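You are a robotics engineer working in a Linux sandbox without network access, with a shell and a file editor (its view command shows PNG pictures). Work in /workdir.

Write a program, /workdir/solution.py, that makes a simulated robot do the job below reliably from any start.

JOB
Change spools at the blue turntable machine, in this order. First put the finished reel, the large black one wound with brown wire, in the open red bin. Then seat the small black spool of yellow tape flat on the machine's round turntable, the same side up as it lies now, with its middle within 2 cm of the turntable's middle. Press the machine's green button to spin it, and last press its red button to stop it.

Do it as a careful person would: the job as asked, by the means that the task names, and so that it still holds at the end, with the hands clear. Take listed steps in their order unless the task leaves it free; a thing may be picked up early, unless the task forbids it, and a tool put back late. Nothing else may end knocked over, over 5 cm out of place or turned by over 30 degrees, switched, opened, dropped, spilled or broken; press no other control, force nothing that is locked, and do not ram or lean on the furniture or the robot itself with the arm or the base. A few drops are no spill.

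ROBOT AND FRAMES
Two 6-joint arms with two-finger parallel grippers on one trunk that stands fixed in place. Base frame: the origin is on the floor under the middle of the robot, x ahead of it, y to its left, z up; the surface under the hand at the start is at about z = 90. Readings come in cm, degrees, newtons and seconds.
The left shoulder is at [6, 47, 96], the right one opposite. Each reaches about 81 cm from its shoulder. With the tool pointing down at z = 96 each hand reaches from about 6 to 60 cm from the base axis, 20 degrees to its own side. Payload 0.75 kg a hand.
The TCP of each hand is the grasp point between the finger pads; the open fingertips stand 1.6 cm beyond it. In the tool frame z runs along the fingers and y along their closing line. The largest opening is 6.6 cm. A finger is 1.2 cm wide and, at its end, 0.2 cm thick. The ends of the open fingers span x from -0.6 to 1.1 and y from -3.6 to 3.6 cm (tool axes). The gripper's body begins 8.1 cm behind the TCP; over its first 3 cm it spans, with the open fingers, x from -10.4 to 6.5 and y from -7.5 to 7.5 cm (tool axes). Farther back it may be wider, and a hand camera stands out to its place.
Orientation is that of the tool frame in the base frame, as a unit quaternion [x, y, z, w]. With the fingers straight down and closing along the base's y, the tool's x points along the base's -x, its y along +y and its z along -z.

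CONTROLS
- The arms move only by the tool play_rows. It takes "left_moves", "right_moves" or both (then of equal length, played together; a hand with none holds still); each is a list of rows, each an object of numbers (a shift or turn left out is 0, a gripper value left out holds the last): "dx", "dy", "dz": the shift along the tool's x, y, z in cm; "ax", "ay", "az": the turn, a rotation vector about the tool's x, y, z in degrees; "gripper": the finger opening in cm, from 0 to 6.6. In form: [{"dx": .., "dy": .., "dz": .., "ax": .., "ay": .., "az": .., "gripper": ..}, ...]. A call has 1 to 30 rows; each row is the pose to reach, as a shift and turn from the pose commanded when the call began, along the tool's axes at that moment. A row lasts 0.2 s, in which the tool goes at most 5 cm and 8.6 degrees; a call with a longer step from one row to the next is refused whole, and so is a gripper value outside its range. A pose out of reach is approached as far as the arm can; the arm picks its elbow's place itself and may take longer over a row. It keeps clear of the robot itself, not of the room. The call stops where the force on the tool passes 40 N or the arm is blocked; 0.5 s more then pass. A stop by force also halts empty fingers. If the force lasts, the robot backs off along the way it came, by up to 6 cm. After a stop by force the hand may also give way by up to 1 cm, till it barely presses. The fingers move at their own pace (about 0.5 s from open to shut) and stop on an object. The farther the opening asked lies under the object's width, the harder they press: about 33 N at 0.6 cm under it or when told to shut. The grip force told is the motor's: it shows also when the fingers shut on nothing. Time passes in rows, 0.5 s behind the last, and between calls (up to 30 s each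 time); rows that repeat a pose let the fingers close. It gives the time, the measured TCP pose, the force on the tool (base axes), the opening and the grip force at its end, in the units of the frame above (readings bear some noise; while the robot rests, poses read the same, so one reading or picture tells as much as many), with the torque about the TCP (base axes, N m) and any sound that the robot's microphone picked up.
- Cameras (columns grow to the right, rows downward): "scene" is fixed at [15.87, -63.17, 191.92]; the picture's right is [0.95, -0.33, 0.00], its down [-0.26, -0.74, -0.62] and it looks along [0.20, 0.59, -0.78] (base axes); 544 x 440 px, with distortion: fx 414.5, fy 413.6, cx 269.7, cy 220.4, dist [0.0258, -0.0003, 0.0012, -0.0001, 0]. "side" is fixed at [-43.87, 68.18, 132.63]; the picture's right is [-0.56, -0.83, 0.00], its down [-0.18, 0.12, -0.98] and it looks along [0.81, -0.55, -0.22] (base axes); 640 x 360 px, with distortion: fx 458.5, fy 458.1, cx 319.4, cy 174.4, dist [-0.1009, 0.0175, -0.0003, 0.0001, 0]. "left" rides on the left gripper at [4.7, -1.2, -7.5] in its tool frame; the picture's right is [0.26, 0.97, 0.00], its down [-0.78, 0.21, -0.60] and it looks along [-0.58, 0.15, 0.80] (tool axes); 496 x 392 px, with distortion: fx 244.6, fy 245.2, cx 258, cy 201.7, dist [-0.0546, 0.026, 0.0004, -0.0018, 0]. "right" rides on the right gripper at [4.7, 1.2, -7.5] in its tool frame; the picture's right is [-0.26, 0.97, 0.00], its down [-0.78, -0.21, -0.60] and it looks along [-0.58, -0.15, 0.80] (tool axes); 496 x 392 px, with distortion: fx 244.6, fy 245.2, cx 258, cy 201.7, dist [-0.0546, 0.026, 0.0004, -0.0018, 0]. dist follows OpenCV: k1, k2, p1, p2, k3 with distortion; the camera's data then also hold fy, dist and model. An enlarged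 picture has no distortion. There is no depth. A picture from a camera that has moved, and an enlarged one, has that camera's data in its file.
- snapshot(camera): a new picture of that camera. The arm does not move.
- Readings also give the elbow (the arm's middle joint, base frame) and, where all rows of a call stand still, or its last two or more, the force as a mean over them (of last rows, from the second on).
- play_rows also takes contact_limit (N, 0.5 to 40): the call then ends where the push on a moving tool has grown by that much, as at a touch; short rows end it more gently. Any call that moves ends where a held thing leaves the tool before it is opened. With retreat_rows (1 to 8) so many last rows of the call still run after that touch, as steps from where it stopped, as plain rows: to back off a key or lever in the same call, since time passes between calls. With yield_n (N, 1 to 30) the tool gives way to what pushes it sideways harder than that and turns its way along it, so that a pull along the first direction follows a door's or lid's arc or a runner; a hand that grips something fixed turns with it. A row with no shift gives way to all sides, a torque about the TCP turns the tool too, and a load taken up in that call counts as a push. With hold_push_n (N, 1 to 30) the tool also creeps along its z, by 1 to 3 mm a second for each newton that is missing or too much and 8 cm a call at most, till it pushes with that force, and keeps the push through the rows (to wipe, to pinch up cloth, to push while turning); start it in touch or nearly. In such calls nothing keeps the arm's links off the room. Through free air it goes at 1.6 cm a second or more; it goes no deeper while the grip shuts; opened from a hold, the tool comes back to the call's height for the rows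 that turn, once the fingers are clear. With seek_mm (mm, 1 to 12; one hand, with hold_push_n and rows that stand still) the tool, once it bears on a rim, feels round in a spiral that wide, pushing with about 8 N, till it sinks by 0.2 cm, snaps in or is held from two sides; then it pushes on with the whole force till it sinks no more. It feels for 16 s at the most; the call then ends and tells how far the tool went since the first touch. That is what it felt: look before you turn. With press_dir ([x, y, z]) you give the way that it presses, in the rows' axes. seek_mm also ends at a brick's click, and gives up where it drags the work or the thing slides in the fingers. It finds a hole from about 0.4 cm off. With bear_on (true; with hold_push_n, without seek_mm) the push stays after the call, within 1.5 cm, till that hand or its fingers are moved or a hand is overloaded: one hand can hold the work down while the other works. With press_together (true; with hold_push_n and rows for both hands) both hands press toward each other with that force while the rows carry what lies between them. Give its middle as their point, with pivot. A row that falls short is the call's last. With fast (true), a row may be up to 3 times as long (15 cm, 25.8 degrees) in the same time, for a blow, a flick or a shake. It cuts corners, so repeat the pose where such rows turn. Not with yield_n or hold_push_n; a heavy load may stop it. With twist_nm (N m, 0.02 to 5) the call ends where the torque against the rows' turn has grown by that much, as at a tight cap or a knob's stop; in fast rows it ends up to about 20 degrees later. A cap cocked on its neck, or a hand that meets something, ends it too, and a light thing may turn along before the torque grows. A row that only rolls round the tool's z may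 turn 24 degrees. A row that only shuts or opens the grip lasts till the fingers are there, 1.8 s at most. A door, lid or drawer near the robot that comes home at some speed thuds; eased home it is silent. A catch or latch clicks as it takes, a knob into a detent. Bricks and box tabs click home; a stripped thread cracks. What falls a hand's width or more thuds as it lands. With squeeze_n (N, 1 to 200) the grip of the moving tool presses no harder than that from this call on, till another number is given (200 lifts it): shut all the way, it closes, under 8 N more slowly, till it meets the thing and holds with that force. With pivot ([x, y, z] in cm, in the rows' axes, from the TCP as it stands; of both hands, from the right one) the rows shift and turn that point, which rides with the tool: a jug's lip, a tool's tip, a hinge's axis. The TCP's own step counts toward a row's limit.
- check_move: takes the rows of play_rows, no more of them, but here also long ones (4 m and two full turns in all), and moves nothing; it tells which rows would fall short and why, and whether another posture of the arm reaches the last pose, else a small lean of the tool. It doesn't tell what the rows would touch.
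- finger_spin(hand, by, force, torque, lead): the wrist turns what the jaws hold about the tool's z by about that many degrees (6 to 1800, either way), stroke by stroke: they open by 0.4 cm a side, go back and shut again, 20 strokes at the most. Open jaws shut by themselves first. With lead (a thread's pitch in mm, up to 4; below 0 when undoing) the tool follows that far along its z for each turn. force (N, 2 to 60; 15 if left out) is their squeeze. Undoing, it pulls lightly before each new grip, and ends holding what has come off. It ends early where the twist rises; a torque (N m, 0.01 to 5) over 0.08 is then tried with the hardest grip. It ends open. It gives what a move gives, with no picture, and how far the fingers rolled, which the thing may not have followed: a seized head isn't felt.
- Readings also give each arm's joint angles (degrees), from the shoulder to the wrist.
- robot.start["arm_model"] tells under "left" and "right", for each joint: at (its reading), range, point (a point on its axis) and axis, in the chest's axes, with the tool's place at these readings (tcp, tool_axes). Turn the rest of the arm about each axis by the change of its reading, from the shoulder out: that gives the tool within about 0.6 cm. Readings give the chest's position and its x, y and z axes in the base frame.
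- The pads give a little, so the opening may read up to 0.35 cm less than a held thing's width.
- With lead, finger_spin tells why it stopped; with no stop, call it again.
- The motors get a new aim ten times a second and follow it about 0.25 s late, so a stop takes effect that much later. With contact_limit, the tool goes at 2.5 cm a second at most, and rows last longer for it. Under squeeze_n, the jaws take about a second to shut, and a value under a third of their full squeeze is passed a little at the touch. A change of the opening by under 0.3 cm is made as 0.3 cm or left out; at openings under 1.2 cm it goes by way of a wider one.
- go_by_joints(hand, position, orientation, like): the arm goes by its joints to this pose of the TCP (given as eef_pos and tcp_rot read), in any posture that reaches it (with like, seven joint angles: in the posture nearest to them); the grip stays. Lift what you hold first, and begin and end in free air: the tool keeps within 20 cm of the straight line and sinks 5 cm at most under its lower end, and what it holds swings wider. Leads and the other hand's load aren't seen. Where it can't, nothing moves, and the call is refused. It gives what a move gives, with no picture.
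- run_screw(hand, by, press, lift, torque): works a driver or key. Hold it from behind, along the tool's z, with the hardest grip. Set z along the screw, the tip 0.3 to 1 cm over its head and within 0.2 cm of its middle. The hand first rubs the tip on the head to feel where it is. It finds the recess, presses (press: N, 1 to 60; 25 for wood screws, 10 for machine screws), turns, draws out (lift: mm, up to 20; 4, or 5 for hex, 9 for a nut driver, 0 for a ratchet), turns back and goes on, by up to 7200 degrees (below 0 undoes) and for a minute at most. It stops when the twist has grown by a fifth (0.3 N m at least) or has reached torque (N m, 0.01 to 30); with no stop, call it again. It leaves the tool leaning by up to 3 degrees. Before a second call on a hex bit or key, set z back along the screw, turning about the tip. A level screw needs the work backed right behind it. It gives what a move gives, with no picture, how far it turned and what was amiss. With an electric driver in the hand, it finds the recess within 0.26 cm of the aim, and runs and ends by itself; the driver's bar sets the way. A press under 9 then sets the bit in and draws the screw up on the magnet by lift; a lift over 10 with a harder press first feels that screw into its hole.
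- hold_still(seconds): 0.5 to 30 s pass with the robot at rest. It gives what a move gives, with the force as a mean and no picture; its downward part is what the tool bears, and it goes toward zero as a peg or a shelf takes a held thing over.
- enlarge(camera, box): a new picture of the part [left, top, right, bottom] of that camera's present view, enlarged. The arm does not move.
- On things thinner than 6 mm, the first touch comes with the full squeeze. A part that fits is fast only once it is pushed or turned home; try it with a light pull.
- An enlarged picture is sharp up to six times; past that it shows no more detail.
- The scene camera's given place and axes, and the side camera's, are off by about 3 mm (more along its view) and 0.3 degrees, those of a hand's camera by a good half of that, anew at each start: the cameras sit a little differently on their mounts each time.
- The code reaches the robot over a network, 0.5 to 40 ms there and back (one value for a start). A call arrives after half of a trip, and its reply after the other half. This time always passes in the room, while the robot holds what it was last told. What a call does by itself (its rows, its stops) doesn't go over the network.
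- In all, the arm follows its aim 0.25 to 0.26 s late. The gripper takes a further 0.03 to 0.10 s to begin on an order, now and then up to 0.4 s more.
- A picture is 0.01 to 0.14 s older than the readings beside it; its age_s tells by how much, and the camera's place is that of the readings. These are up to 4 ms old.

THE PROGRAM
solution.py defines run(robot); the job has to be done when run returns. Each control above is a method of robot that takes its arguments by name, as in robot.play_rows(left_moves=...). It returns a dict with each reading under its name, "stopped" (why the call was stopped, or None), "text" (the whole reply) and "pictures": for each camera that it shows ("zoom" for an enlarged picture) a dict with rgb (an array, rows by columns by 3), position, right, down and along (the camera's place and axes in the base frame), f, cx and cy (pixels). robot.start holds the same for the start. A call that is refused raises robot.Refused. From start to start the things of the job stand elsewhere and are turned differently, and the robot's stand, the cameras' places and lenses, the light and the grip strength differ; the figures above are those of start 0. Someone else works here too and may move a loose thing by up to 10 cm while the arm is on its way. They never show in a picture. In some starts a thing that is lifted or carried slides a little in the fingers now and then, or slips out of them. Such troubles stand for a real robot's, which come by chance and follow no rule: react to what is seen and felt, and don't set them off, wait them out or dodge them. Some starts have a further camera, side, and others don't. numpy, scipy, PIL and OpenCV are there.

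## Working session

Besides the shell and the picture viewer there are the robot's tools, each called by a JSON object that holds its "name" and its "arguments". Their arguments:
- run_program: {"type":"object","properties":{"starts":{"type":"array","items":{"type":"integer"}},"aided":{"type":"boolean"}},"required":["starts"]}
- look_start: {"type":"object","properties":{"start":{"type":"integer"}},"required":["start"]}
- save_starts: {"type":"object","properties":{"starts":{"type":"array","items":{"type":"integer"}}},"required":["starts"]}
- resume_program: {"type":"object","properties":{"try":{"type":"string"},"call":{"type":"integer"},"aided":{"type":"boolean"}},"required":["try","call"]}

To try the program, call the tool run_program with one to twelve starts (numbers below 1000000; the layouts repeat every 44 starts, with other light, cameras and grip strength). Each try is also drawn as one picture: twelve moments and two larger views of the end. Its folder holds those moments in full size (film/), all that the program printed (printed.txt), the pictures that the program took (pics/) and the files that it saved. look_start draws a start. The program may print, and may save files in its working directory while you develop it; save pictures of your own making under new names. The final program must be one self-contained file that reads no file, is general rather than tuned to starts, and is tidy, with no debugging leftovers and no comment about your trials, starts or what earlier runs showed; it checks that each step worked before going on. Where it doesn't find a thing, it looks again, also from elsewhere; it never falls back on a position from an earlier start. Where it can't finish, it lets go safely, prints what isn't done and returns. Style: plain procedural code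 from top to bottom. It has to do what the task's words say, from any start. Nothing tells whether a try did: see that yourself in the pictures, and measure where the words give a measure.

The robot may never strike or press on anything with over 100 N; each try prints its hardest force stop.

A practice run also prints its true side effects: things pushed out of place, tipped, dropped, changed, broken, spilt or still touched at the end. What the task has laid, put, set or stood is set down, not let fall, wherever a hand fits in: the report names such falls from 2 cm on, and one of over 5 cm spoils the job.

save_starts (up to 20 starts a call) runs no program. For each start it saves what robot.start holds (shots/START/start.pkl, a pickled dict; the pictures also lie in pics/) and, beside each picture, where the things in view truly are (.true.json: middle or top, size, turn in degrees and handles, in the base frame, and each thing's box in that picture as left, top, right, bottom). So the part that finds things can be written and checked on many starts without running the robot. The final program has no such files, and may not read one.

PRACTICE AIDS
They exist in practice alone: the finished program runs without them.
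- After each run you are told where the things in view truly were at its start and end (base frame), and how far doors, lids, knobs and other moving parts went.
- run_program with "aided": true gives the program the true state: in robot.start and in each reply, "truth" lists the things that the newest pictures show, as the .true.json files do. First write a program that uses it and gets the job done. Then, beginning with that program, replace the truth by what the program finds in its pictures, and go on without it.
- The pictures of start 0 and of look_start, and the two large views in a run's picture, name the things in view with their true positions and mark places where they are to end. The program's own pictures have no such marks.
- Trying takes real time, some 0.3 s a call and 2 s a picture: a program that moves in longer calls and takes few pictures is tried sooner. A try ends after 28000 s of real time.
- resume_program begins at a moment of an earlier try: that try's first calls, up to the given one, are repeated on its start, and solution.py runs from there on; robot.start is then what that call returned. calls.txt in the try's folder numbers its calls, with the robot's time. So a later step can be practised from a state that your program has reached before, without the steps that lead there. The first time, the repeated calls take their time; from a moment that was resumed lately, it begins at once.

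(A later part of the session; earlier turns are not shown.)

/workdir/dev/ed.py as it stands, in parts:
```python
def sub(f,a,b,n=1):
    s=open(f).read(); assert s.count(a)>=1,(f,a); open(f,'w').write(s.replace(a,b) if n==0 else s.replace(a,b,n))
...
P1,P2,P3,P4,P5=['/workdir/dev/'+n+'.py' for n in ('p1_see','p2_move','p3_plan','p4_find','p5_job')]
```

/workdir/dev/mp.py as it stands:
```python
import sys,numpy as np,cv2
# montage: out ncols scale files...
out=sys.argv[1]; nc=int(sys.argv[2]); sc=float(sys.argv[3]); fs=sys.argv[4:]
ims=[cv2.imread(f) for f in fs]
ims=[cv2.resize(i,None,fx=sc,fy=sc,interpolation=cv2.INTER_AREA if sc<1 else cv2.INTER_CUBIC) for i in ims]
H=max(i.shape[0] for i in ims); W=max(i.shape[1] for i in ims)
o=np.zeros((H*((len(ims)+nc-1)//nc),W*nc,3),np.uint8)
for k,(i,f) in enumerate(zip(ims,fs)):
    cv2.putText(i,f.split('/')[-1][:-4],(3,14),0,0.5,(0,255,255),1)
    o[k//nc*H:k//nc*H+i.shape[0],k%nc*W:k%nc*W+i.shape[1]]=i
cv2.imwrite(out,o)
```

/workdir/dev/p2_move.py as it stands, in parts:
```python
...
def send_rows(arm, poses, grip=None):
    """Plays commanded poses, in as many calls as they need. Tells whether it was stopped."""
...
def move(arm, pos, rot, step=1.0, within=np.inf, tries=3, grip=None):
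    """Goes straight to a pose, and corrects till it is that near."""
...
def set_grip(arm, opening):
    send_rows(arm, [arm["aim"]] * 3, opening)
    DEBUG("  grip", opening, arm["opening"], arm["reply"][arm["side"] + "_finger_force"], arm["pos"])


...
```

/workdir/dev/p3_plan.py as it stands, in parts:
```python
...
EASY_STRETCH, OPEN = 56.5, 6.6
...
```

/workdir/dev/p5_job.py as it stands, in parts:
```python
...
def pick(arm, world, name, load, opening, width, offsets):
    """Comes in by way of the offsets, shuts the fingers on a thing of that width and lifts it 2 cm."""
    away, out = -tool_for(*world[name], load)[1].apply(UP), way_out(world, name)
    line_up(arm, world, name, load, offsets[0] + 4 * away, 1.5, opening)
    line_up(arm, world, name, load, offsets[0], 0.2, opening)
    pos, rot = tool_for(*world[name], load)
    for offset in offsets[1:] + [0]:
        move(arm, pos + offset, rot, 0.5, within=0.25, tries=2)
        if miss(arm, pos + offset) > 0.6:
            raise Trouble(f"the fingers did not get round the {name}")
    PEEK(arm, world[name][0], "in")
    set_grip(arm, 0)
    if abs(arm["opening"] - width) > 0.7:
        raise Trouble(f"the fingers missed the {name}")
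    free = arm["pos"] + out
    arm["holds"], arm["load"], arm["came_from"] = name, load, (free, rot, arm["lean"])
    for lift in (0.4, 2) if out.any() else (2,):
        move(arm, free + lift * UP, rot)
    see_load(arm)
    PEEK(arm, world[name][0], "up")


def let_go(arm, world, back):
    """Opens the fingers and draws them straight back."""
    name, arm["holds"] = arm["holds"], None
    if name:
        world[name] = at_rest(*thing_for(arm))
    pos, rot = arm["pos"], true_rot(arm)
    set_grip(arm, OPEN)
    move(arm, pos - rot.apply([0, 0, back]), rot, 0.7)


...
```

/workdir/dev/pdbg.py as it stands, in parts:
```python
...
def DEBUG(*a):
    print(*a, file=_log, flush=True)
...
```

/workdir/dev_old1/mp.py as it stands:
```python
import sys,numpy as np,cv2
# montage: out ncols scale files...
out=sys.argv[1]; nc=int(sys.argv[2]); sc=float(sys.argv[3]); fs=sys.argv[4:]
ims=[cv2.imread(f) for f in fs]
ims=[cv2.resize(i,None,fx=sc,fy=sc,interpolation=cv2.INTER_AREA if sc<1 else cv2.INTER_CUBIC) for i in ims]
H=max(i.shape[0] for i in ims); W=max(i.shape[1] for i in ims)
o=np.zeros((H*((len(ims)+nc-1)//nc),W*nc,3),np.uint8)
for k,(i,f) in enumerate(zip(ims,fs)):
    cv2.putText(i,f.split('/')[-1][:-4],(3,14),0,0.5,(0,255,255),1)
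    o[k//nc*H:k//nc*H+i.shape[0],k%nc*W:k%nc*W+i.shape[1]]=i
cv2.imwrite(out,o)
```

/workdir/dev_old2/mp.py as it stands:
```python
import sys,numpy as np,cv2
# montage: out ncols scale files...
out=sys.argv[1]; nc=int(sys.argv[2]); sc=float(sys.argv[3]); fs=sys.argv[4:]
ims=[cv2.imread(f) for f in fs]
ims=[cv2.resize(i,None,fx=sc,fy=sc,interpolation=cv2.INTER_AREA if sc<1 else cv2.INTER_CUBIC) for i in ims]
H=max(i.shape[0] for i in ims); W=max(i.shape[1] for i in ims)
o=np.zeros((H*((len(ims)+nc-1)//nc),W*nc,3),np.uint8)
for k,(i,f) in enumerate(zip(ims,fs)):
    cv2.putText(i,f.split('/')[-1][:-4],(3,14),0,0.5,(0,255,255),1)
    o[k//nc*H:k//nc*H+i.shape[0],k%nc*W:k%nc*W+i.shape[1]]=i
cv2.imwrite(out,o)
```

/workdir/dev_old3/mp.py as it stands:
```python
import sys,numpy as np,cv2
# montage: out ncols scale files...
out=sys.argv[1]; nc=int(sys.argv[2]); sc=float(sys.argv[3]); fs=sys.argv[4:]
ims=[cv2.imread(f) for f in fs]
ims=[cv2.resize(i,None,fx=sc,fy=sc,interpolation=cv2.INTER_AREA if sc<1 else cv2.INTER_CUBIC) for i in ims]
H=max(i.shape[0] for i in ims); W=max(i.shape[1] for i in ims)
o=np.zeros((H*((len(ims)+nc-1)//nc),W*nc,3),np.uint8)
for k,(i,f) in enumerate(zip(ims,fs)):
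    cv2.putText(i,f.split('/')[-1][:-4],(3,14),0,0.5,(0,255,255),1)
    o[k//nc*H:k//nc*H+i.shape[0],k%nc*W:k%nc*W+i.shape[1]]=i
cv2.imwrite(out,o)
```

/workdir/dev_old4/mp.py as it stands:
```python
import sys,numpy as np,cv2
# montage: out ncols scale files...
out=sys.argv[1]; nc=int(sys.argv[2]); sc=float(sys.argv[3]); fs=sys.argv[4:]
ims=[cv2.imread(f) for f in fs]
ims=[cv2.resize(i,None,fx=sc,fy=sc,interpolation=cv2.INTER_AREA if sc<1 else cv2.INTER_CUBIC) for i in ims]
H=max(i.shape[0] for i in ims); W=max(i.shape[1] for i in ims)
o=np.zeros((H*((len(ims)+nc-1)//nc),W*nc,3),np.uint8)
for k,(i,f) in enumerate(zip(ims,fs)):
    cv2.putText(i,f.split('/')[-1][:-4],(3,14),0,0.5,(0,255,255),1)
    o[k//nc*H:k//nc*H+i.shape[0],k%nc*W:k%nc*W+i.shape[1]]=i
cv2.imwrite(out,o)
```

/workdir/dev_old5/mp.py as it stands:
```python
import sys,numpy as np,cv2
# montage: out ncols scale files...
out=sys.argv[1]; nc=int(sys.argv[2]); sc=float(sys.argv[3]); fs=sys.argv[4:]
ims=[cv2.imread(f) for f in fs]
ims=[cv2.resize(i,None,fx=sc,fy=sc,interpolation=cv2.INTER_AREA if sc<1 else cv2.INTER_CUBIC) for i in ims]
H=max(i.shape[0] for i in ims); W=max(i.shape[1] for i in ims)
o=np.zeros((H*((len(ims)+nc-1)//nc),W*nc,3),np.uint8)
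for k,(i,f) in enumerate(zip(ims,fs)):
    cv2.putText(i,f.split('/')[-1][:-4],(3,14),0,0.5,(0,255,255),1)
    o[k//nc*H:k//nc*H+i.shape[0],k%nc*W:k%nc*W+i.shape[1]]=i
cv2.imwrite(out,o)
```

```bash
cd /workdir && cat dev/p2_move.py
```

```text
# ---------------------------------------------------------------- the arms
UPPER_ARM, FOREARM, HAND = 30.59, 30.0, 20.0
# Command minus reading of each joint at rest (degrees), after turning down and after turning up,
# and what the arm's weight adds to it as the upper arm leans out.
FIRST_LAG = [[-0.2, -1.45, -0.6, -0.15, -0.5, -0.25], [0.2, 0.25, 0.3, 0.35, 0.2, 0.25]]
SAG = np.array([[0, -1.6, 0, 0, 0, 0], [0, -0.55, 0, 0, 0, 0]])
SMALLEST_TURN = np.array([0.06, 0.1, 0.15, 0.4, 0.3, 0.5])


class Trouble(Exception):
    """A step did not work out."""


def tool_turn(heading, tilt=0.0):
    """Fingers down, leaned by tilt to point toward the heading."""
    return Rotation.from_euler("ZY", np.stack(np.broadcast_arrays(heading, 180.0 - tilt), -1), degrees=True)


def joints_for(arm, pos, rot):
    """Waist, shoulder, elbow and wrist angles for a pose, and the wrist's distance from the shoulder."""
    wrist = pos - rot.apply([0, 0, HAND]) - arm["shoulder"]
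    stretch = np.linalg.norm(wrist, axis=-1)
    span = np.clip(stretch, 1, UPPER_ARM + FOREARM - 0.01)
    waist, rise = np.arctan2(wrist[..., 1], wrist[..., 0]), np.arcsin(wrist[..., 2] / stretch)
    upper = rise + np.arccos((UPPER_ARM ** 2 + span ** 2 - FOREARM ** 2) / (2 * UPPER_ARM * span))
    fore = rise - np.arccos((FOREARM ** 2 + span ** 2 - UPPER_ARM ** 2) / (2 * FOREARM * span))
    in_hand = Rotation.from_euler("ZY", np.stack([waist, -fore], -1)).inv() * rot * QUARTER.inv()
    angles = np.concatenate([np.stack([waist, np.pi / 2 - upper, upper - fore], -1), in_hand.as_euler("XYX")], -1)
    return np.degrees(angles), stretch


def links_for(arm, joints):
    """Elbow, wrist, TCP and the tool's turn at these joint angles."""
    waist, lean, bend = np.moveaxis(np.radians(joints[..., :3]), -1, 0)

    def link(length, slope):
        return length * np.stack([np.sin(slope) * np.cos(waist), np.sin(slope) * np.sin(waist), np.cos(slope)], -1)

    elbow = arm["shoulder"] + link(UPPER_ARM, lean)
    wrist = elbow + link(FOREARM, lean + bend)
    rot = (Rotation.from_euler("ZY", np.stack([waist, lean + bend - np.pi / 2], -1))
           * Rotation.from_euler("XYX", joints[..., 3:], degrees=True) * QUARTER)
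    return elbow, wrist, wrist + rot.apply([0, 0, HAND]), rot


def take_readings(arm, reply):
    side = arm["side"]
    arm["pos"], arm["read_rot"] = np.array(reply[side + "_eef_pos"]), Rotation.from_quat(reply[side + "_tcp_rot"])
    arm["opening"], arm["clicked"] = reply[side + "_gripper_width"], "click" in reply["text"]
    arm["joints"] = joints_for(arm, arm["pos"], arm["read_rot"])[0]
    arm["reply"] = reply  # DEBUG


def make_arm(robot, side):
    start = robot.start
    shoulder = np.array(start["chest position"]) + np.array(start["arm_model"][side]["point"][1])
    arm = dict(robot=robot, side=side, shoulder=shoulder, lag=np.array(FIRST_LAG), lean=LEVEL, mount=np.zeros(3),
               mount_known=False, holds=None)
    take_readings(arm, start)
    arm["aim"] = arm["pos"], arm["read_rot"]
    return arm


def renew_aim(arm):
    """Commands the present pose outright, so that the pose from which rows count is known exactly."""
    arm["aim"] = arm["pos"], arm["read_rot"]
    try:
        take_readings(arm, arm["robot"].go_by_joints(hand=arm["side"], position=arm["pos"].tolist(),
                                                     orientation=arm["read_rot"].as_quat().tolist()))
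    except arm["robot"].Refused:
        DEBUG("  renew refused")
        pass


def true_rot(arm):
    """The tool's turn as read, put right by what the hand's camera has shown."""
    return arm["lean"] * arm["read_rot"]


def send_rows(arm, poses, grip=None):
    """Plays commanded poses, in as many calls as they need. Tells whether it was stopped."""
    chain = [arm["aim"]]
    for pos, rot in poses:
        last_pos, last_rot = chain[-1]
        turn = (last_rot.inv() * rot).as_rotvec()
        count = int(max(np.linalg.norm(pos - last_pos) / 4.5, np.degrees(np.linalg.norm(turn)) / 8)) + 1
        chain += [(last_pos + (pos - last_pos) * k / count, last_rot * Rotation.from_rotvec(turn * k / count))
                  for k in range(1, count + 1)]
    for first in range(0, len(chain) - 1, 20):
        (from_pos, from_rot), part = chain[first], chain[first + 1:first + 21]
        steps = [np.r_[from_rot.inv().apply(pos - from_pos), (from_rot.inv() * rot).as_rotvec(degrees=True)]
                 for pos, rot in part]
        rows = [dict(zip(("dx", "dy", "dz", "ax", "ay", "az"), step.tolist())) for step in steps]
        if grip is not None:
            rows[0]["gripper"] = grip
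        reply = arm["robot"].play_rows(**{arm["side"] + "_moves": rows})
        take_readings(arm, reply)
        arm["aim"] = part[-1]
        if reply["stopped"]:
            DEBUG("  STOP", reply["stopped"][:150], reply[arm["side"] + "_ft_force"], arm["pos"])
            renew_aim(arm)
        if arm["holds"] and arm["opening"] < 2:
            name, arm["holds"] = arm["holds"], None
            raise Trouble(f"the {name} slipped out of the fingers")
        if reply["stopped"]:
            return True
    return False


def follow(arm, path, grip=None, learn=0.6):
    """Runs through joint angles, leading each joint by the lag that friction and weight give it.

    The lags are then learnt anew from where the joints came to rest. Tells whether it was stopped.
    """
    last = arm["joints"]
    lead = joints_for(arm, *arm["aim"])[0] - last
    way = np.full(6, -1)
    poses = []
    for joints in path:
        turning = np.abs(joints - last) > SMALLEST_TURN
        way = np.where(turning, joints > last, way)
        lead = np.where(way >= 0, (arm["lag"] + SAG * np.sin(np.radians(joints[1])))[way, np.arange(6)], lead)
        last = np.where(turning, joints, last)
        poses.append(links_for(arm, joints + lead)[2:])
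    if send_rows(arm, poses, grip):
        return True
    for k in np.flatnonzero(way >= 0):
        arm["lag"][way[k], k] += np.clip(learn * (path[-1][k] - arm["joints"][k]), -0.5, 0.5)
    return False


def line(arm, pos, rot, step):
    """Joint angles along the straight way from the present pose."""
    turn = (true_rot(arm).inv() * rot).as_rotvec()
    count = int(max(np.linalg.norm(pos - arm["pos"]) / step, np.degrees(np.linalg.norm(turn)) / (2.5 * step))) + 1
    shares = np.arange(1, count + 1)[:, None] / count
    return joints_for(arm, arm["pos"] + shares * (pos - arm["pos"]),
                      arm["read_rot"] * Rotation.from_rotvec(shares * turn))[0]


def miss(arm, pos):
    """How far the hand is from a place; its height counts less."""
    return np.abs((pos - arm["pos"]) * [1, 1, 0.6]).max()


def move(arm, pos, rot, step=1.0, within=np.inf, tries=3, grip=None):
    """Goes straight to a pose, and corrects till it is that near."""
    for _ in range(tries):
        if follow(arm, line(arm, pos, rot, step), grip):
            raise Trouble("the hand met something")
        DEBUG("  move", arm["side"], pos, "err", arm["pos"] - pos, (true_rot(arm) * rot.inv()).as_rotvec(degrees=True).round(1), arm["reply"][arm["side"] + "_ft_force"], "%.1f" % joints_for(arm, pos, rot)[1])
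        if miss(arm, pos) < within:
            break


def set_grip(arm, opening):
    send_rows(arm, [arm["aim"]] * 3, opening)
    DEBUG("  grip", opening, arm["opening"], arm["reply"][arm["side"] + "_finger_force"], arm["pos"])


def lower_to_touch(arm, expected, way=-UP):
    """Lowers the hand in short steps till it falls behind them, and eases off. Gives how far it sank."""
    start, rot = arm["pos"], true_rot(arm)
    move(arm, start + 0.7 * way, rot, 0.35)
    trailing, slow_from = 0.7 - (arm["pos"] - start) @ way, max(expected - 1.5, 1.05)
    for depth in np.r_[np.arange(1.7, slow_from - 0.2), np.arange(slow_from, expected + 5, 0.35)]:
        if follow(arm, line(arm, start + depth * way, rot, 0.5), learn=0):
            break
        behind = depth - (arm["pos"] - start) @ way - trailing
        DEBUG("  lower %.2f %.2f" % (depth, behind), arm["reply"][arm["side"] + "_ft_force"], arm["pos"])
        if behind > (1.0 if depth < expected - 0.5 else 0.65):
            send_rows(arm, [(arm["aim"][0] - behind * way, arm["aim"][1])])
            break
    return (arm["pos"] - start) @ way


def placed_view(arm, picture):
    """A view from the hand's camera, put where it truly is."""
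    view = make_view(picture)
    view["eye"] = arm["pos"] + arm["lean"].apply(view["eye"] - arm["pos"] - arm["read_rot"].apply(arm["mount"]))
    view["axes"] = view["axes"] @ arm["lean"].as_matrix().T
    return view


def check_mount(arm, picture):
    """Measures how the camera sits on the hand, from the fingertips in its picture."""
    view = placed_view(arm, picture)
    hide(view, finger_parts(arm["opening"], FINGER[1:]), arm["pos"], true_rot(arm))
    tips = dict(parts=finger_parts(arm["opening"], FINGER[:2]), colour="black")
    pos, _, support = fit_shape(view, tips, arm["pos"], true_rot(arm), 0.2, 0)
    DEBUG("mount", arm["side"], true_rot(arm).inv().apply(pos - arm["pos"]), round(support, 2))
    if support > 0.7:
        arm["mount"], arm["mount_known"] = true_rot(arm).inv().apply(pos - arm["pos"]), True


def hand_view(arm):
    """A new view from the hand's camera, with the fingers masked."""
    picture = arm["robot"].snapshot(camera=arm["side"])["pictures"][arm["side"]]
    if not arm["mount_known"] and not arm["holds"]:
        check_mount(arm, picture)
    view = placed_view(arm, picture)
    hide(view, finger_parts(arm["opening"]), arm["pos"], true_rot(arm))
    return view
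```

```bash
cd /workdir && cat dev/p4_find.py && cat dev/p3_plan.py
```

```text
# ---------------------------------------------------------------- finding things
# The world holds each thing's place and turn under its name.
# Where the fixed cameras and the hands' cameras look, from the middle of the turntable.
AT_MACHINE = (-4, 0)
WIDE_AREAS = [(-8, -59), AT_MACHINE]
CLOSE_AREAS = [(-20, -80), (-20, -58), (-24, -38), (-3, -70), (-3, -42), (-32, -15), AT_MACHINE, (-32, 12), (-20, 33)]


def stands(rot):
    return abs(rot.apply(UP)[2]) < 0.7


def at_rest(pos, rot):
    """The pose with the thing set square on its face, its rims or its floor."""
    if stands(rot):
        return pos, yawed(bearing(rot.apply(UP))) * QUARTER
    return pos, yawed(bearing(rot.apply([1, 0, 0])))


def thing_for(arm):
    """The pose of what the hand holds."""
    return arm["pos"] + true_rot(arm).apply(arm["load"][0]), true_rot(arm) * arm["load"][1]


def room_view(arms, world, camera, middle=None, reach=0):
    """A view from a fixed camera, enlarged about a place if one is given, with the arms masked."""
    robot = arms[0]["robot"]
    if middle is None:
        view = make_view(robot.snapshot(camera=camera)["pictures"][camera])
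    else:
        whole = make_view(robot.start["pictures"][camera])
        pixels = project(whole, middle + block((-reach, reach), (-reach, reach), (-3, 3)))
        size = np.array(whole["hidden"].shape[::-1])
        box = np.r_[np.clip(pixels.min(0), 0, size - 61), np.clip(pixels.max(0), 60, size - 1)]
        view = make_view(robot.enlarge(camera=camera, box=box.astype(int).tolist())["pictures"]["zoom"])
    if camera == "scene":
        view["eye"] += world["scene shift"]
    for arm in arms:
        for centre, radius in zip(*arm_balls(arm, arm["joints"], arm["opening"])):
            size = (radius + 1.5) * view["f"] / max(np.linalg.norm(centre - view["eye"]), 10)
            cv2.circle(view["hidden"], np.clip(project(view, centre), -2e4, 2e4).astype(int).tolist(), int(size), 1, -1)
        if arm["holds"]:
            hide(view, [(1.3 * SHAPES[arm["holds"]]["hull"], MARKED)], *thing_for(arm))
    return view


def view_from_above(arms, world, place):
    """A view of a place from the nearer hand, held high."""
    arm = nearest(arms, place)
    for other in arms:
        if other is not arm:
            park(other, world)
    way = (place - arm["shoulder"]) * [1, 1, 0]
    distance = np.clip(np.linalg.norm(way) - 4, 24, 42 if way @ way < 50 ** 2 else 33)
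    arm["lean"] = LEVEL
    travel(arm, world, arm["shoulder"] + distance * unit(way) + (np.sqrt(55 ** 2 - distance ** 2) - HAND) * UP,
           tool_turn(bearing(way)), grip=OPEN)
    return hand_view(arm)


def find_machine(arms, world, cameras):
    x, y = choices(np.arange(40, 95, 1.5), np.arange(-70, 71, 1.5))
    for source in cameras + [(62, across, PLATE) for across in (35, 55, 10, -10, -35)]:
        view = room_view(arms, world, source) if source in cameras else view_from_above(arms, world, source)
        pos, rot, mark = search(view, SHAPES["machine"], [np.c_[x, y, 0 * x + PLATE]], [LEVEL], [3, 3, 0], [0, 0, 2], 3)
        DEBUG("machine", source, pos, round(mark, 2))
        if mark > 0.55:
            world["machine"] = pos, rot
            if source not in cameras:
                measure(nearest(arms, source), world, "machine")
            return
    raise Trouble("the machine is nowhere to be seen")


def find_on_bench(view, world, name):
    """Looks for a loose thing all round the machine, in each pose that it can rest in."""
    size = SHAPES[name]["size"]
    x, y = choices(np.arange(FRONT_EDGE - 1, 18, 0.8), np.arange(-115, 41, 0.8))
    floor = world["machine"][0] + np.c_[x, y, 0 * x + BENCH - PLATE][np.maximum(-x - 2, np.abs(y)) > 24 + size[1]]
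    view = dict(view, hidden=view["hidden"].copy())
    hide(view, [(block((-28, 28), (-25.5, 25.5), (-11.9, -1.7)), MARKED)], *world["machine"])
    if name == "bin":
        view["hidden"] |= cv2.dilate((colour(view, "black") > 0.5).astype(np.uint8), np.ones((5, 5), np.uint8))
        poses = [(size[2], turn) for turn in yawed(np.arange(0.0, 360, 15))]
    else:
        standing = yawed(np.arange(0.0, 180, 20)) * QUARTER if name == "reel" else []
        poses = [(size[1], LEVEL)] + [(size[0], turn) for turn in standing]
    heights, turns = zip(*poses)
    spreads = [1.2, 1.2, 0.1], [0, 0, 10]
    pos, rot, mark = search(view, SHAPES[name], [floor + height * UP for height in heights], turns, *spreads, 16)
    if name == "bin" and name in world:
        as_before = search(view, SHAPES[name], [world[name][0][None]], [world[name][1]], *spreads, 1)
        pos, rot, mark = as_before if as_before[2] > mark - 0.1 else (pos, rot, mark)
    DEBUG("  bench", name, pos, rot and round(bearing(rot.apply(UP if stands(rot) else [1, 0, 0]))), rot and stands(rot), round(mark, 2))
    if mark < (0.5 if name == "bin" else 0.65):
        return False
    world[name] = (pos, rot) if name == "bin" or stands(rot) else (pos, LEVEL)
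    return True


def find_on_machine(view, world):
    """Looks for the tape on the machine's top, and tells its place from the turntable as that view has it."""
    middle, turn, support = fit_shape(view, SHAPES["machine"], *world["machine"], 2.5, 2)
    x, y = choices(np.arange(-27, 27, 0.8), np.arange(-25, 25, 0.8))
    places = np.c_[x, y, np.where(np.hypot(x, y) < 21, 0, DECK - PLATE) + SHAPES["tape"]["size"][1]]
    pos, _, mark = search(view, SHAPES["tape"], [middle + turn.apply(places)], [turn], [1.2, 1.2, 0.1], 0, 5)
    DEBUG("  plate", middle, turn.as_rotvec(degrees=True), round(support, 2), pos, round(mark, 2))
    if min(support, mark) < 0.6:
        return False
    world["tape"] = world["machine"][0] + turn.inv().apply(pos - middle), LEVEL
    return True


def reel_at_bin(world, slack=0.0):
    return "reel" in world and gap_to(world["reel"][0], [(*world["bin"], (8, 4.5, 30))]) < slack


def find_in_bin(view, world):
    """Whether the reel, last known at the bin, covers the red within the bin's rim."""
    pos, rot = world["bin"]
    x, y = choices(np.arange(-7.5, 7.6, 0.5), np.arange(-4, 4.1, 0.5))
    pixels = project(view, pos + rot.apply(np.c_[x, y, 0 * x + 2.5]))
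    inside = sample(draw_shape(view, SHAPES["bin"]["parts"], pos, rot)[0], pixels, 0) == MARKED
    DEBUG("  filling", np.mean(inside & (sample(colour(view, "red"), pixels) < 0.5)))
    if not reel_at_bin(world, 6) or np.mean(inside & (sample(colour(view, "red"), pixels) < 0.5)) < 0.2:
        return False
    world["reel"] = pos + 1.5 * UP, rot * yawed(90) * QUARTER
    return True


def survey(arms, world):
    """Finds the bin, the reel and the tape: by the fixed cameras first, then by the hands' from above."""
    for arm in arms:
        park(arm, world)
    cameras = [name for name in ("scene", "side") if name in arms[0]["robot"].start["pictures"]]
    world["unchecked"] = set()
    if "machine" not in world:
        find_machine(arms, world, cameras)
    sources = [(camera, area) for camera in cameras for area in WIDE_AREAS] + [("hand", area) for area in CLOSE_AREAS]
    missing = ["bin", "reel", "tape"]
    for source, area in sources:
        DEBUG("survey", source, area, missing)
        place = world["machine"][0] + [*area, -8]
        view = view_from_above(arms, world, place) if source == "hand" else room_view(arms, world, source, place, 33)
        for name in list(missing):
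            if find_on_bench(view, world, name):
                world["unchecked"] |= {name} if source == "scene" else set()
                missing.remove(name)
            elif name == "reel" and "bin" not in missing and find_in_bin(view, world):
                missing.remove(name)
            elif name == "tape" and area == AT_MACHINE and find_on_machine(view, world):
                missing.remove(name)
        if not missing:
            break
    TRUTH(arms, world)
    for arm in arms:
        park(arm, world)
    if missing:
        raise Trouble(f"the {missing[0]} is nowhere to be seen")


def learn_scene_shift(world, error):
    """Moves all that the scene camera has found by the median of its errors, as the hands have seen them."""
    error = world["scene shift"] + error * [1, 1, 0]
    if np.linalg.norm(error) < 3.5:
        world["scene errors"].append(error)
        change = np.median(world["scene errors"], 0) - world["scene shift"]
        world["scene shift"] = world["scene shift"] + change
        for name in world["unchecked"] | {"machine"}:
            world[name] = world[name][0] + change, world[name][1]


def measure(arm, world, name):
    """Finds a thing again from close by. As it is known to rest square, this also shows how the hand leans."""
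    pos, rot = world[name]
    x, y = choices(*[np.linspace(-11, 11, 41)] * 2)
    places = pos + np.c_[x, y, 0 * x]
    if name == "button pair":
        places, yaws, turn_sd = pos + np.c_[0 * x, 0.65 * x, 0.4 * y], [0], [3, 0, 0]
    elif name == "bin" or stands(rot):
        yaws, turn_sd = np.arange(-180, 180, 12) if name == "bin" else np.arange(-84, 85, 12), [3, 3, 6]
    else:
        yaws, turn_sd = [0], [3, 3, 0]
    view = hand_view(arm)
    found = fit_shape(view, SHAPES[name], pos, rot, 1.0, turn_sd)
    found = *found[:2], found[2] * judge(view, SHAPES[name], *found[:2])
    if found[2] < 0.85:
        turns = [yawed(yaw) * rot for yaw in yaws]
        other = search(view, SHAPES[name], [places] * len(turns), turns, 1.0, turn_sd, 10)
        DEBUG("    first %.2f other %.2f" % (found[2], other[2]), found[0], other[0])
        found = other if other[2] > found[2] + 0.05 else found
    if found[2] < 0.5:
        raise Trouble(f"the {name} is not where it was")
    fix = Rotation.from_rotvec(np.cross(found[1].apply(UP), at_rest(*found[:2])[1].apply(UP)))
    arm["lean"] = fix * arm["lean"]
    world[name] = at_rest(arm["pos"] + fix.apply(found[0] - arm["pos"]), fix * found[1])
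    DEBUG("  seen", name, world[name][0], round(bearing(found[1].apply(UP if stands(rot) else [1, 0, 0]))), "lean", arm["lean"].as_rotvec(degrees=True), round(found[2], 2))
    if name in world["unchecked"]:
        world["unchecked"].remove(name)
        learn_scene_shift(world, world[name][0] - pos)


# ---------------------------------------------------------------- keeping clear
# Balls (x, y, z, radius) that hold a finger, counted from its gripping edge, and the rest of the hand.
FINGER_BALLS = np.array([[0.35, 0.1, 1.15, 0.55], [0.25, 0.45, -0.1, 0.95], [0.1, 1.0, -2.2, 1.55],
                         [0.3, 1.5, -4.8, 2.3], [0.0, 1.5, -7.2, 1.8]])
HAND_BALLS = np.array([[0, y, -9.5, 1.9] for y in (-6, -3, 0, 3, 6)]
                      + [[4.9, y, -7.9, 1.5] for y in (-1.2, 1.2)]
                      + [[-4.5, 0, -12, 3.0], [-8, 0, -11, 3.0], [0, 0, -12, 3.5], [0, 0, -16, 3.5]])
JOINT_RANGE = np.array([[-150, 150], [-95, 68], [10, 168], [-170, 170], [12, 122], [-170, 170]])
EASY_STRETCH, OPEN = 56.5, 6.6
# From the middle of the turntable: the bench's front edge, and the middles and half sizes of what is fixed.
FRONT_EDGE = -35.0
FIXTURES = [([0, 0, -6.7], (28.1, 26.2, 5.8)),      # the machine's housing
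            ([-28, -16, -6.7], (1.4, 4, 1.6)),      # its buttons
            ([0, 0, -1], (21.3, 1.9)),              # its turntable
            ([30, -90, 0], (20, 60, 11)),           # the stores at the back of the bench
            ([15, 90, 20], (33, 32, 35))]           # the cabinet on the next bench


def carried(pos, rot, points):
    """Points given in the frames of many poses, in the base frame."""
    return pos[..., None, :] + np.einsum("...ij,nj->...ni", rot.as_matrix(), points)


def arm_balls(arm, joints, opening, load=()):
    """Middles and radii of balls that hold the arm and the points of its load."""
    fingers = FINGER_BALLS + [0, opening / 2, 0, 0]
    balls = np.vstack([fingers, fingers * [1, -1, 1, 1], HAND_BALLS] + [np.r_[point, 0.2] for point in load])
    elbow, wrist, pos, rot = links_for(arm, joints)
    links = [a + (b - a) * share for a, b in ((wrist, elbow), (elbow, arm["shoulder"]))
             for share in np.arange(0, 1, 0.2)]
    return (np.concatenate([carried(pos, rot, balls[:, :3]), np.stack(links, -2)], -2),
            np.r_[balls[:, 3], np.full(len(links), 4.5)])


def solids(world, *without):
    """What stands on the bench, as boxes and drums: middle, turn and half sizes."""
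    found = [(*world[name], SHAPES[name]["size"]) for name in ("reel", "tape", "bin")
             if name in world and name not in without]
    if "machine" in world:
        pos, rot = world["machine"]
        found += [(pos + rot.apply(middle), rot, size) for middle, size in FIXTURES]
    return found


def gap_to(points, obstacles):
    gap = np.full(points.shape[:-1], 100.0)
    for pos, rot, size in obstacles:
        local = np.abs((points - pos) @ rot.as_matrix())
        if len(size) == 2:
            local = np.stack([np.hypot(local[..., 0], local[..., 1]), local[..., 2]], -1)
        beyond = local - size
        gap = np.minimum(gap, np.linalg.norm(np.maximum(beyond, 0), axis=-1) + np.minimum(beyond.max(-1), 0))
    return gap


def clearance(arm, joints, opening, obstacles, load=()):
    """The arm's least distance from the obstacles, and its least height over the bench."""
    middles, radii = arm_balls(arm, joints, opening, load)
    return (gap_to(middles, obstacles) - radii).min(-1), (middles[..., 2] - radii).min(-1) - BENCH


def awkwardness(arm, pos, rot, opening, obstacles, load=()):
    """A cost for each pose: under 5 while it is well in reach and clear of things, over 10 when it is not."""
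    joints, stretch = joints_for(arm, pos, rot)
    room = np.minimum(joints - JOINT_RANGE[:, 0], JOINT_RANGE[:, 1] - joints).min(-1)
    gap, height = clearance(arm, joints, opening, obstacles, load)
    return (2 * ramp(stretch, 50, EASY_STRETCH) ** 2 + 2.5 * np.maximum(stretch - EASY_STRETCH, 0) ** 2
            + 2 * ramp(room, 20, 0) ** 2 + 2 * np.maximum(-room, 0) + np.abs(joints[..., 3::2]).sum(-1) / 250
            + 4 * ramp(gap, 3, 0) ** 2 + 20 * np.maximum(-gap, 0) + 20 * np.maximum(0.3 - height, 0))


def lifted(arm, joints, height, inward, swing):
    """The joints with the hand raised to at least that height, drawn in toward the shoulder and swung aside."""
    _, wrist, pos, rot = links_for(arm, joints)
    wrist = wrist - arm["shoulder"]
    rise = np.maximum(height - pos[2], 0)
    out = np.linalg.norm(wrist[:2])
    limit = np.sqrt(np.maximum(57 ** 2 - (wrist[2] + rise) ** 2, 1))
    drawn_in = out - np.minimum(np.maximum(out - inward, min(out, 16)), np.where(rise > 0, limit, out))
    joints = joints_for(arm, pos + np.outer(rise, UP) - np.outer(drawn_in, unit(wrist * [1, 1, 0])), rot)[0]
    joints[:, 0] += swing
    return joints


def load_points(name, load):
    return load[0] + load[1].apply(SHAPES[name]["hull"]) if name else ()


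def travel(arm, world, pos, rot, grip=None):
    """Goes to a pose by the shortest way that keeps the arm clear of things and its load over the bench."""
    for _ in range(2):
        first, last = arm["joints"], joints_for(arm, pos, arm["lean"].inv() * rot)[0]
        heights, in_first, in_last, swing = choices(BENCH + np.array([0, 6, 10, 14, 18, 22, 27, 33]),
                                                    (0, 7, 15, 25), (0, 7, 15, 25), (0, 6, -6))
        stops = np.stack(np.broadcast_arrays(first, lifted(arm, first, heights, in_first, swing),
                                             lifted(arm, last, heights, in_last, 0), last), 1)
        joints = interp1d([0, 1, 4, 5], stops, axis=1)(np.linspace(0, 5, 41)).reshape(-1, 6)
        gap = np.minimum(*clearance(arm, joints, max(arm["opening"], grip or 0), solids(world, arm["holds"]),
                                    load_points(arm["holds"], arm.get("load")))).reshape(len(stops), -1)
        places = links_for(arm, joints)[2].reshape(len(stops), -1, 3)
        run = np.c_[np.zeros(len(stops)), np.cumsum(np.linalg.norm(np.diff(places, axis=1), axis=2), 1)]
        wanted = np.minimum(3.0, np.minimum(gap[:, :1] + 0.3 * run, gap[:, -1:] + 0.3 * (run[:, -1:] - run)))
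        short = np.maximum(wanted - gap, 0).max(1)
        cost = run[:, -1] + 40 * short
        if arm["holds"]:
            cost += 15 * np.maximum(world["machine"][0][0] + FRONT_EDGE + 4 - places[..., 0], 0).max(1)
        best = np.argmin(cost)
        DEBUG("  travel", arm["side"], pos, "h", heights[best], in_first[best], in_last[best], swing[best], "short %.1f gap %.1f" % (short[best], gap[best].min()), "edge %.1f" % (places[best, :, 0].min() - world["machine"][0][0] - FRONT_EDGE) if arm["holds"] else "", last.round(0))
        if gap[best].min() < min(gap[best, 0], gap[best, -1], 0.5) - 1:
            break
        path = []
        for a, b in zip(stops[best], stops[best, 1:]):
            length = max(np.linalg.norm(links_for(arm, a)[2] - links_for(arm, b)[2]), np.abs(b - a).max() / 1.8)
            path += list(np.linspace(a, b, int(length / (2.5 if arm["holds"] else 4)) + 2)[1:])
        if not follow(arm, path, grip):
            return
    raise Trouble("the arm found no free way")


def nearest(arms, place):
    return min(arms, key=lambda arm: np.linalg.norm(place - arm["shoulder"]))


def park(arm, world):
    """Draws the arm back, off the bench and out of the cameras' view."""
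    heading = np.copysign(80.0, arm["shoulder"][1])
    place = arm["shoulder"] + 17 * toward(heading) + 11 * UP
    if miss(arm, place) > 5:
        arm["lean"] = LEVEL
        travel(arm, world, place, tool_turn(heading), grip=OPEN)
        renew_aim(arm)
```

```bash
cd /workdir && ls runs/026_start41 && cat runs/026_start41/printed.txt && grep -n -i "stop\|left the\|slid\|thud" runs/026_start41/calls.txt | head -20; sed -n 1,140p runs/026_start41/calls.txt | cut -c1-200
```

```text
calls.txt
film
film.png
pics
printed.txt
solution.py
Setback: the reel has moved
Setback: the reel slipped out of the fingers
Setback: the reel is not where it was
Done.
1 0.8 s go_by_joints
2 1.5 s go_by_joints
3 6.4 s play_rows
4 7.9 s play_rows
5 8.6 s go_by_joints
6 12.1 s play_rows
7 12.8 s go_by_joints
8 12.8 s snapshot
9 12.9 s enlarge
10 18.5 s play_rows
11 20.1 s play_rows
12 20.8 s play_rows
13 20.8 s snapshot
14 25.7 s play_rows
15 27.2 s play_rows
16 28.0 s go_by_joints
17 28.0 s enlarge
18 34.0 s play_rows
19 35.5 s play_rows
20 36.2 s play_rows
21 36.2 s snapshot
22 37.8 s play_rows
23 37.8 s snapshot
24 39.4 s play_rows
25 40.7 s play_rows
26 42.4 s play_rows
27 43.1 s go_by_joints
28 45.0 s play_rows
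29 46.7 s play_rows
30 51.7 s play_rows
31 53.2 s play_rows
32 54.0 s go_by_joints
33 54.0 s enlarge
34 55.0 s enlarge
35 60.5 s play_rows
36 61.9 s play_rows
37 62.6 s play_rows
38 62.6 s snapshot
39 64.2 s play_rows
40 64.9 s play_rows
41 64.9 s snapshot
42 66.5 s play_rows
43 67.2 s play_rows
44 68.5 s go_by_joints
45 69.6 s play_rows
46 69.6 s snapshot
47 75.4 s play_rows
48 76.7 s play_rows
49 81.2 s play_rows
50 82.0 s play_rows
51 82.0 s snapshot
52 83.3 s play_rows
53 84.1 s play_rows
54 84.8 s play_rows
55 85.5 s play_rows
56 86.4 s play_rows
57 87.1 s play_rows
58 88.0 s play_rows
59 89.0 s play_rows
60 89.7 s play_rows
61 90.5 s play_rows
62 91.2 s play_rows
63 91.9 s play_rows
64 92.8 s play_rows
65 93.7 s play_rows
66 94.4 s play_rows
67 95.3 s play_rows
68 96.6 s play_rows
69 97.7 s play_rows
70 100.1 s play_rows
71 105.0 s play_rows
72 106.9 s play_rows
73 107.6 s play_rows
74 107.6 s snapshot
75 107.7 s enlarge
76 112.2 s play_rows
77 112.9 s play_rows
78 112.9 s snapshot
79 118.1 s play_rows
80 118.8 s play_rows
81 119.5 s go_by_joints
82 119.5 s enlarge
83 125.3 s play_rows
84 126.9 s play_rows
85 127.6 s play_rows
86 127.6 s snapshot
87 129.1 s play_rows
88 129.1 s snapshot
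89 130.7 s play_rows
90 132.0 s play_rows
91 133.1 s play_rows
92 133.1 s snapshot
93 138.9 s play_rows
94 140.2 s play_rows
95 144.8 s play_rows
96 145.5 s play_rows
97 145.5 s snapshot
98 146.6 s play_rows
99 147.3 s play_rows
100 148.0 s play_rows
101 148.8 s play_rows
102 149.5 s play_rows
103 150.3 s play_rows
104 151.2 s play_rows
105 151.9 s play_rows
106 152.8 s play_rows
107 153.9 s play_rows
108 155.0 s play_rows
109 157.3 s play_rows
110 162.3 s play_rows
111 164.2 s play_rows
112 165.0 s play_rows
113 165.0 s snapshot
114 165.0 s enlarge
115 169.4 s play_rows
116 170.1 s play_rows
117 170.1 s snapshot
118 171.7 s play_rows
119 171.7 s snapshot
120 173.6 s play_rows
121 174.9 s play_rows
122 176.1 s play_rows
123 176.1 s snapshot
124 181.2 s play_rows
125 182.5 s play_rows
126 182.5 s snapshot
127 183.3 s play_rows
128 183.4 s enlarge
129 184.3 s play_rows
130 185.2 s play_rows
131 186.4 s play_rows
132 187.3 s play_rows
133 188.3 s play_rows
134 189.2 s play_rows
135 190.1 s play_rows
136 191.0 s play_rows
137 191.7 s play_rows
138 192.4 s play_rows
139 193.2 s play_rows
140 193.9 s play_rows
```

```bash
cd /workdir && ls runs/026_start41/pics | head -40; cd runs/026_start41/pics && python3 ../../../dev/mp.py /tmp/m41.png 3 1.0 $(ls *right.png | head -7 | tail -6)
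```

```text
000_left.json
000_left.png
000_right.json
000_right.png
000_scene.json
000_scene.png
000_side.json
000_side.png
010_scene.json
010_scene.png
011_zoom.json
011_zoom.png
016_right.json
016_right.png
021_zoom.json
021_zoom.png
026_right.json
026_right.png
028_right.json
028_right.png
041_zoom.json
041_zoom.png
042_zoom.json
042_zoom.png
047_right.json
047_right.png
050_right.json
050_right.png
056_right.json
056_right.png
063_right.json
063_right.png
090_right.json
090_right.png
091_zoom.json
091_zoom.png
095_right.json
095_right.png
100_zoom.json
100_zoom.png
```

View /tmp/m41.png

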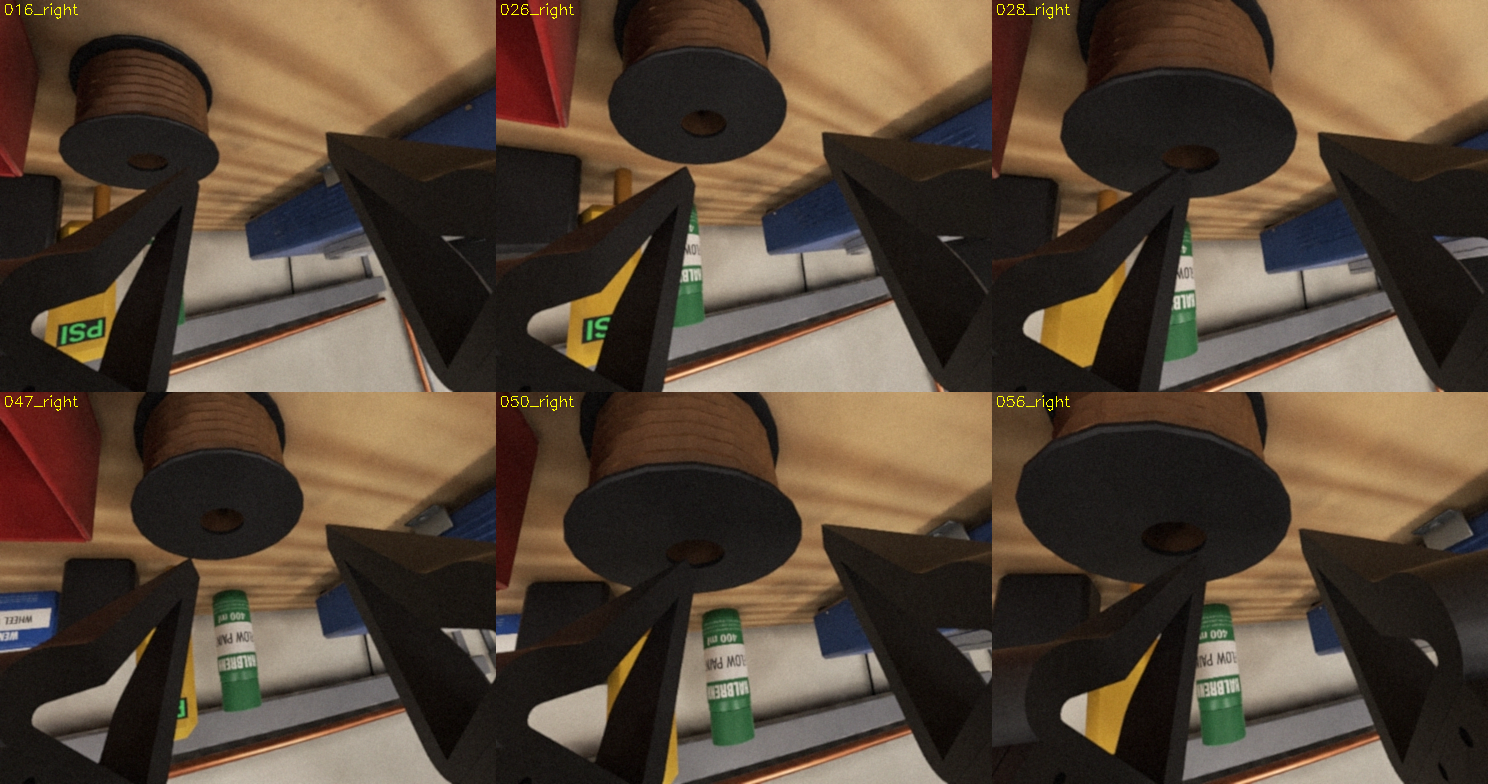

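```bash
cd /workdir && cat dev/ed.py && cat > /tmp/e.py <<'EOF'
import sys
sys.path.insert(0, "dev")
from ed import *
sub(P2, '''def set_grip(arm, opening):
    send_rows(arm, [arm["aim"]] * 3, opening)
    DEBUG("  grip", opening, arm["opening"], arm["reply"][arm["side"] + "_finger_force"], arm["pos"])
''', '''def set_grip(arm, opening):
    """Opens or shuts the fingers. Tells whether a stop has halted them on the way."""
    return send_rows(arm, [arm["aim"]] * 3, opening)
''')
sub(P5, '''    set_grip(arm, 0)
    if abs(arm["opening"] - width) > 0.7:
''', '''    if set_grip(arm, 0) or abs(arm["opening"] - width) > 0.7:
''')
sub(P5, '''    move(arm, pos - rot.apply([0, 0, back]), rot, 0.7)
''', '''    move(arm, pos - rot.apply([0, 0, back]), rot, 0.7, grip=OPEN)
''')
EOF
python3 /tmp/e.py && cat dev/strip.py dev/pdbg.py && grep -n "set_grip" dev/p*.py
```

```text
def sub(f,a,b,n=1):
    s=open(f).read(); assert s.count(a)>=1,(f,a); open(f,'w').write(s.replace(a,b) if n==0 else s.replace(a,b,n))
def between(f,a,b,new):
    s=open(f).read(); i=s.index(a); j=s.index(b,i); open(f,'w').write(s[:i]+new+s[j:])
P1,P2,P3,P4,P5=['/workdir/dev/'+n+'.py' for n in ('p1_see','p2_move','p3_plan','p4_find','p5_job')]
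import re
src=''.join(open(f'/workdir/dev/{n}.py').read() for n in ('p1_see','p2_move','p3_plan','p4_find','p5_job'))
out=[l for l in src.split('\n') if not re.match(r'\s*(DEBUG|PEEK|TRUTH)\(',l) and not l.rstrip().endswith('# DEBUG')]
open('/workdir/solution.py','w').write('\n'.join(out).rstrip('\n')+'\n')


np.set_printoptions(precision=2, suppress=True, linewidth=200)
_log = open("log.txt", "w")
def DEBUG(*a):
    print(*a, file=_log, flush=True)
PEEKS = False
def PEEK(arm, at, label=""):
    robot = arm["robot"]
    if not PEEKS or 'truth' not in robot.start: return
    cam = 'side' if 'side' in robot.start['pictures'] else 'scene'
    v = make_view(robot.start['pictures'][cam]); u = project(v, at); w = 14 * v['f'] / np.linalg.norm(at - v['eye']); H, W = v['hidden'].shape
    try: r = robot.enlarge(camera=cam, box=[int(max(u[0]-w, 0)), int(max(u[1]-w*.7, 0)), int(min(u[0]+w, W-1)), int(min(u[1]+w*.7, H-1))])
    except robot.Refused: r = robot.snapshot(camera='scene')
    DEBUG('   PEEK', label, *[(t['name'][:4], *t['centre'], t['yaw'], t['tilt']) for t in r['truth'] if t['name'] in ('welding wire reel', 'label tape', 'finished parts bin')])
def TRUTH(arms, world):
    robot = arms[0]["robot"]
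    DEBUG("WORLD", {n: world[n][0] for n in ("machine", "reel", "bin", "tape") if n in world}, world["scene shift"])
    if 'truth' not in robot.start: return
    T = {t["name"]: t for t in robot.snapshot(camera="scene")["truth"]}
    DEBUG("ERROR", {n: (world[n][0] - T[k].get("centre", T[k].get("top")))[:2] for n, k in (("machine", "wheel balancer table top"), ("reel", "welding wire reel"), ("tape", "label tape"), ("bin", "finished parts bin")) if k in T and n in world})
import faulthandler as _fh, os as _os
_fh.dump_traceback_later(2400, exit=True, file=open(_os.devnull,'w'))
dev/p2_move.py:158:def set_grip(arm, opening):
dev/p5_job.py:89:    if set_grip(arm, 0) or abs(arm["opening"] - width) > 0.7:
dev/p5_job.py:105:    set_grip(arm, OPEN)
```

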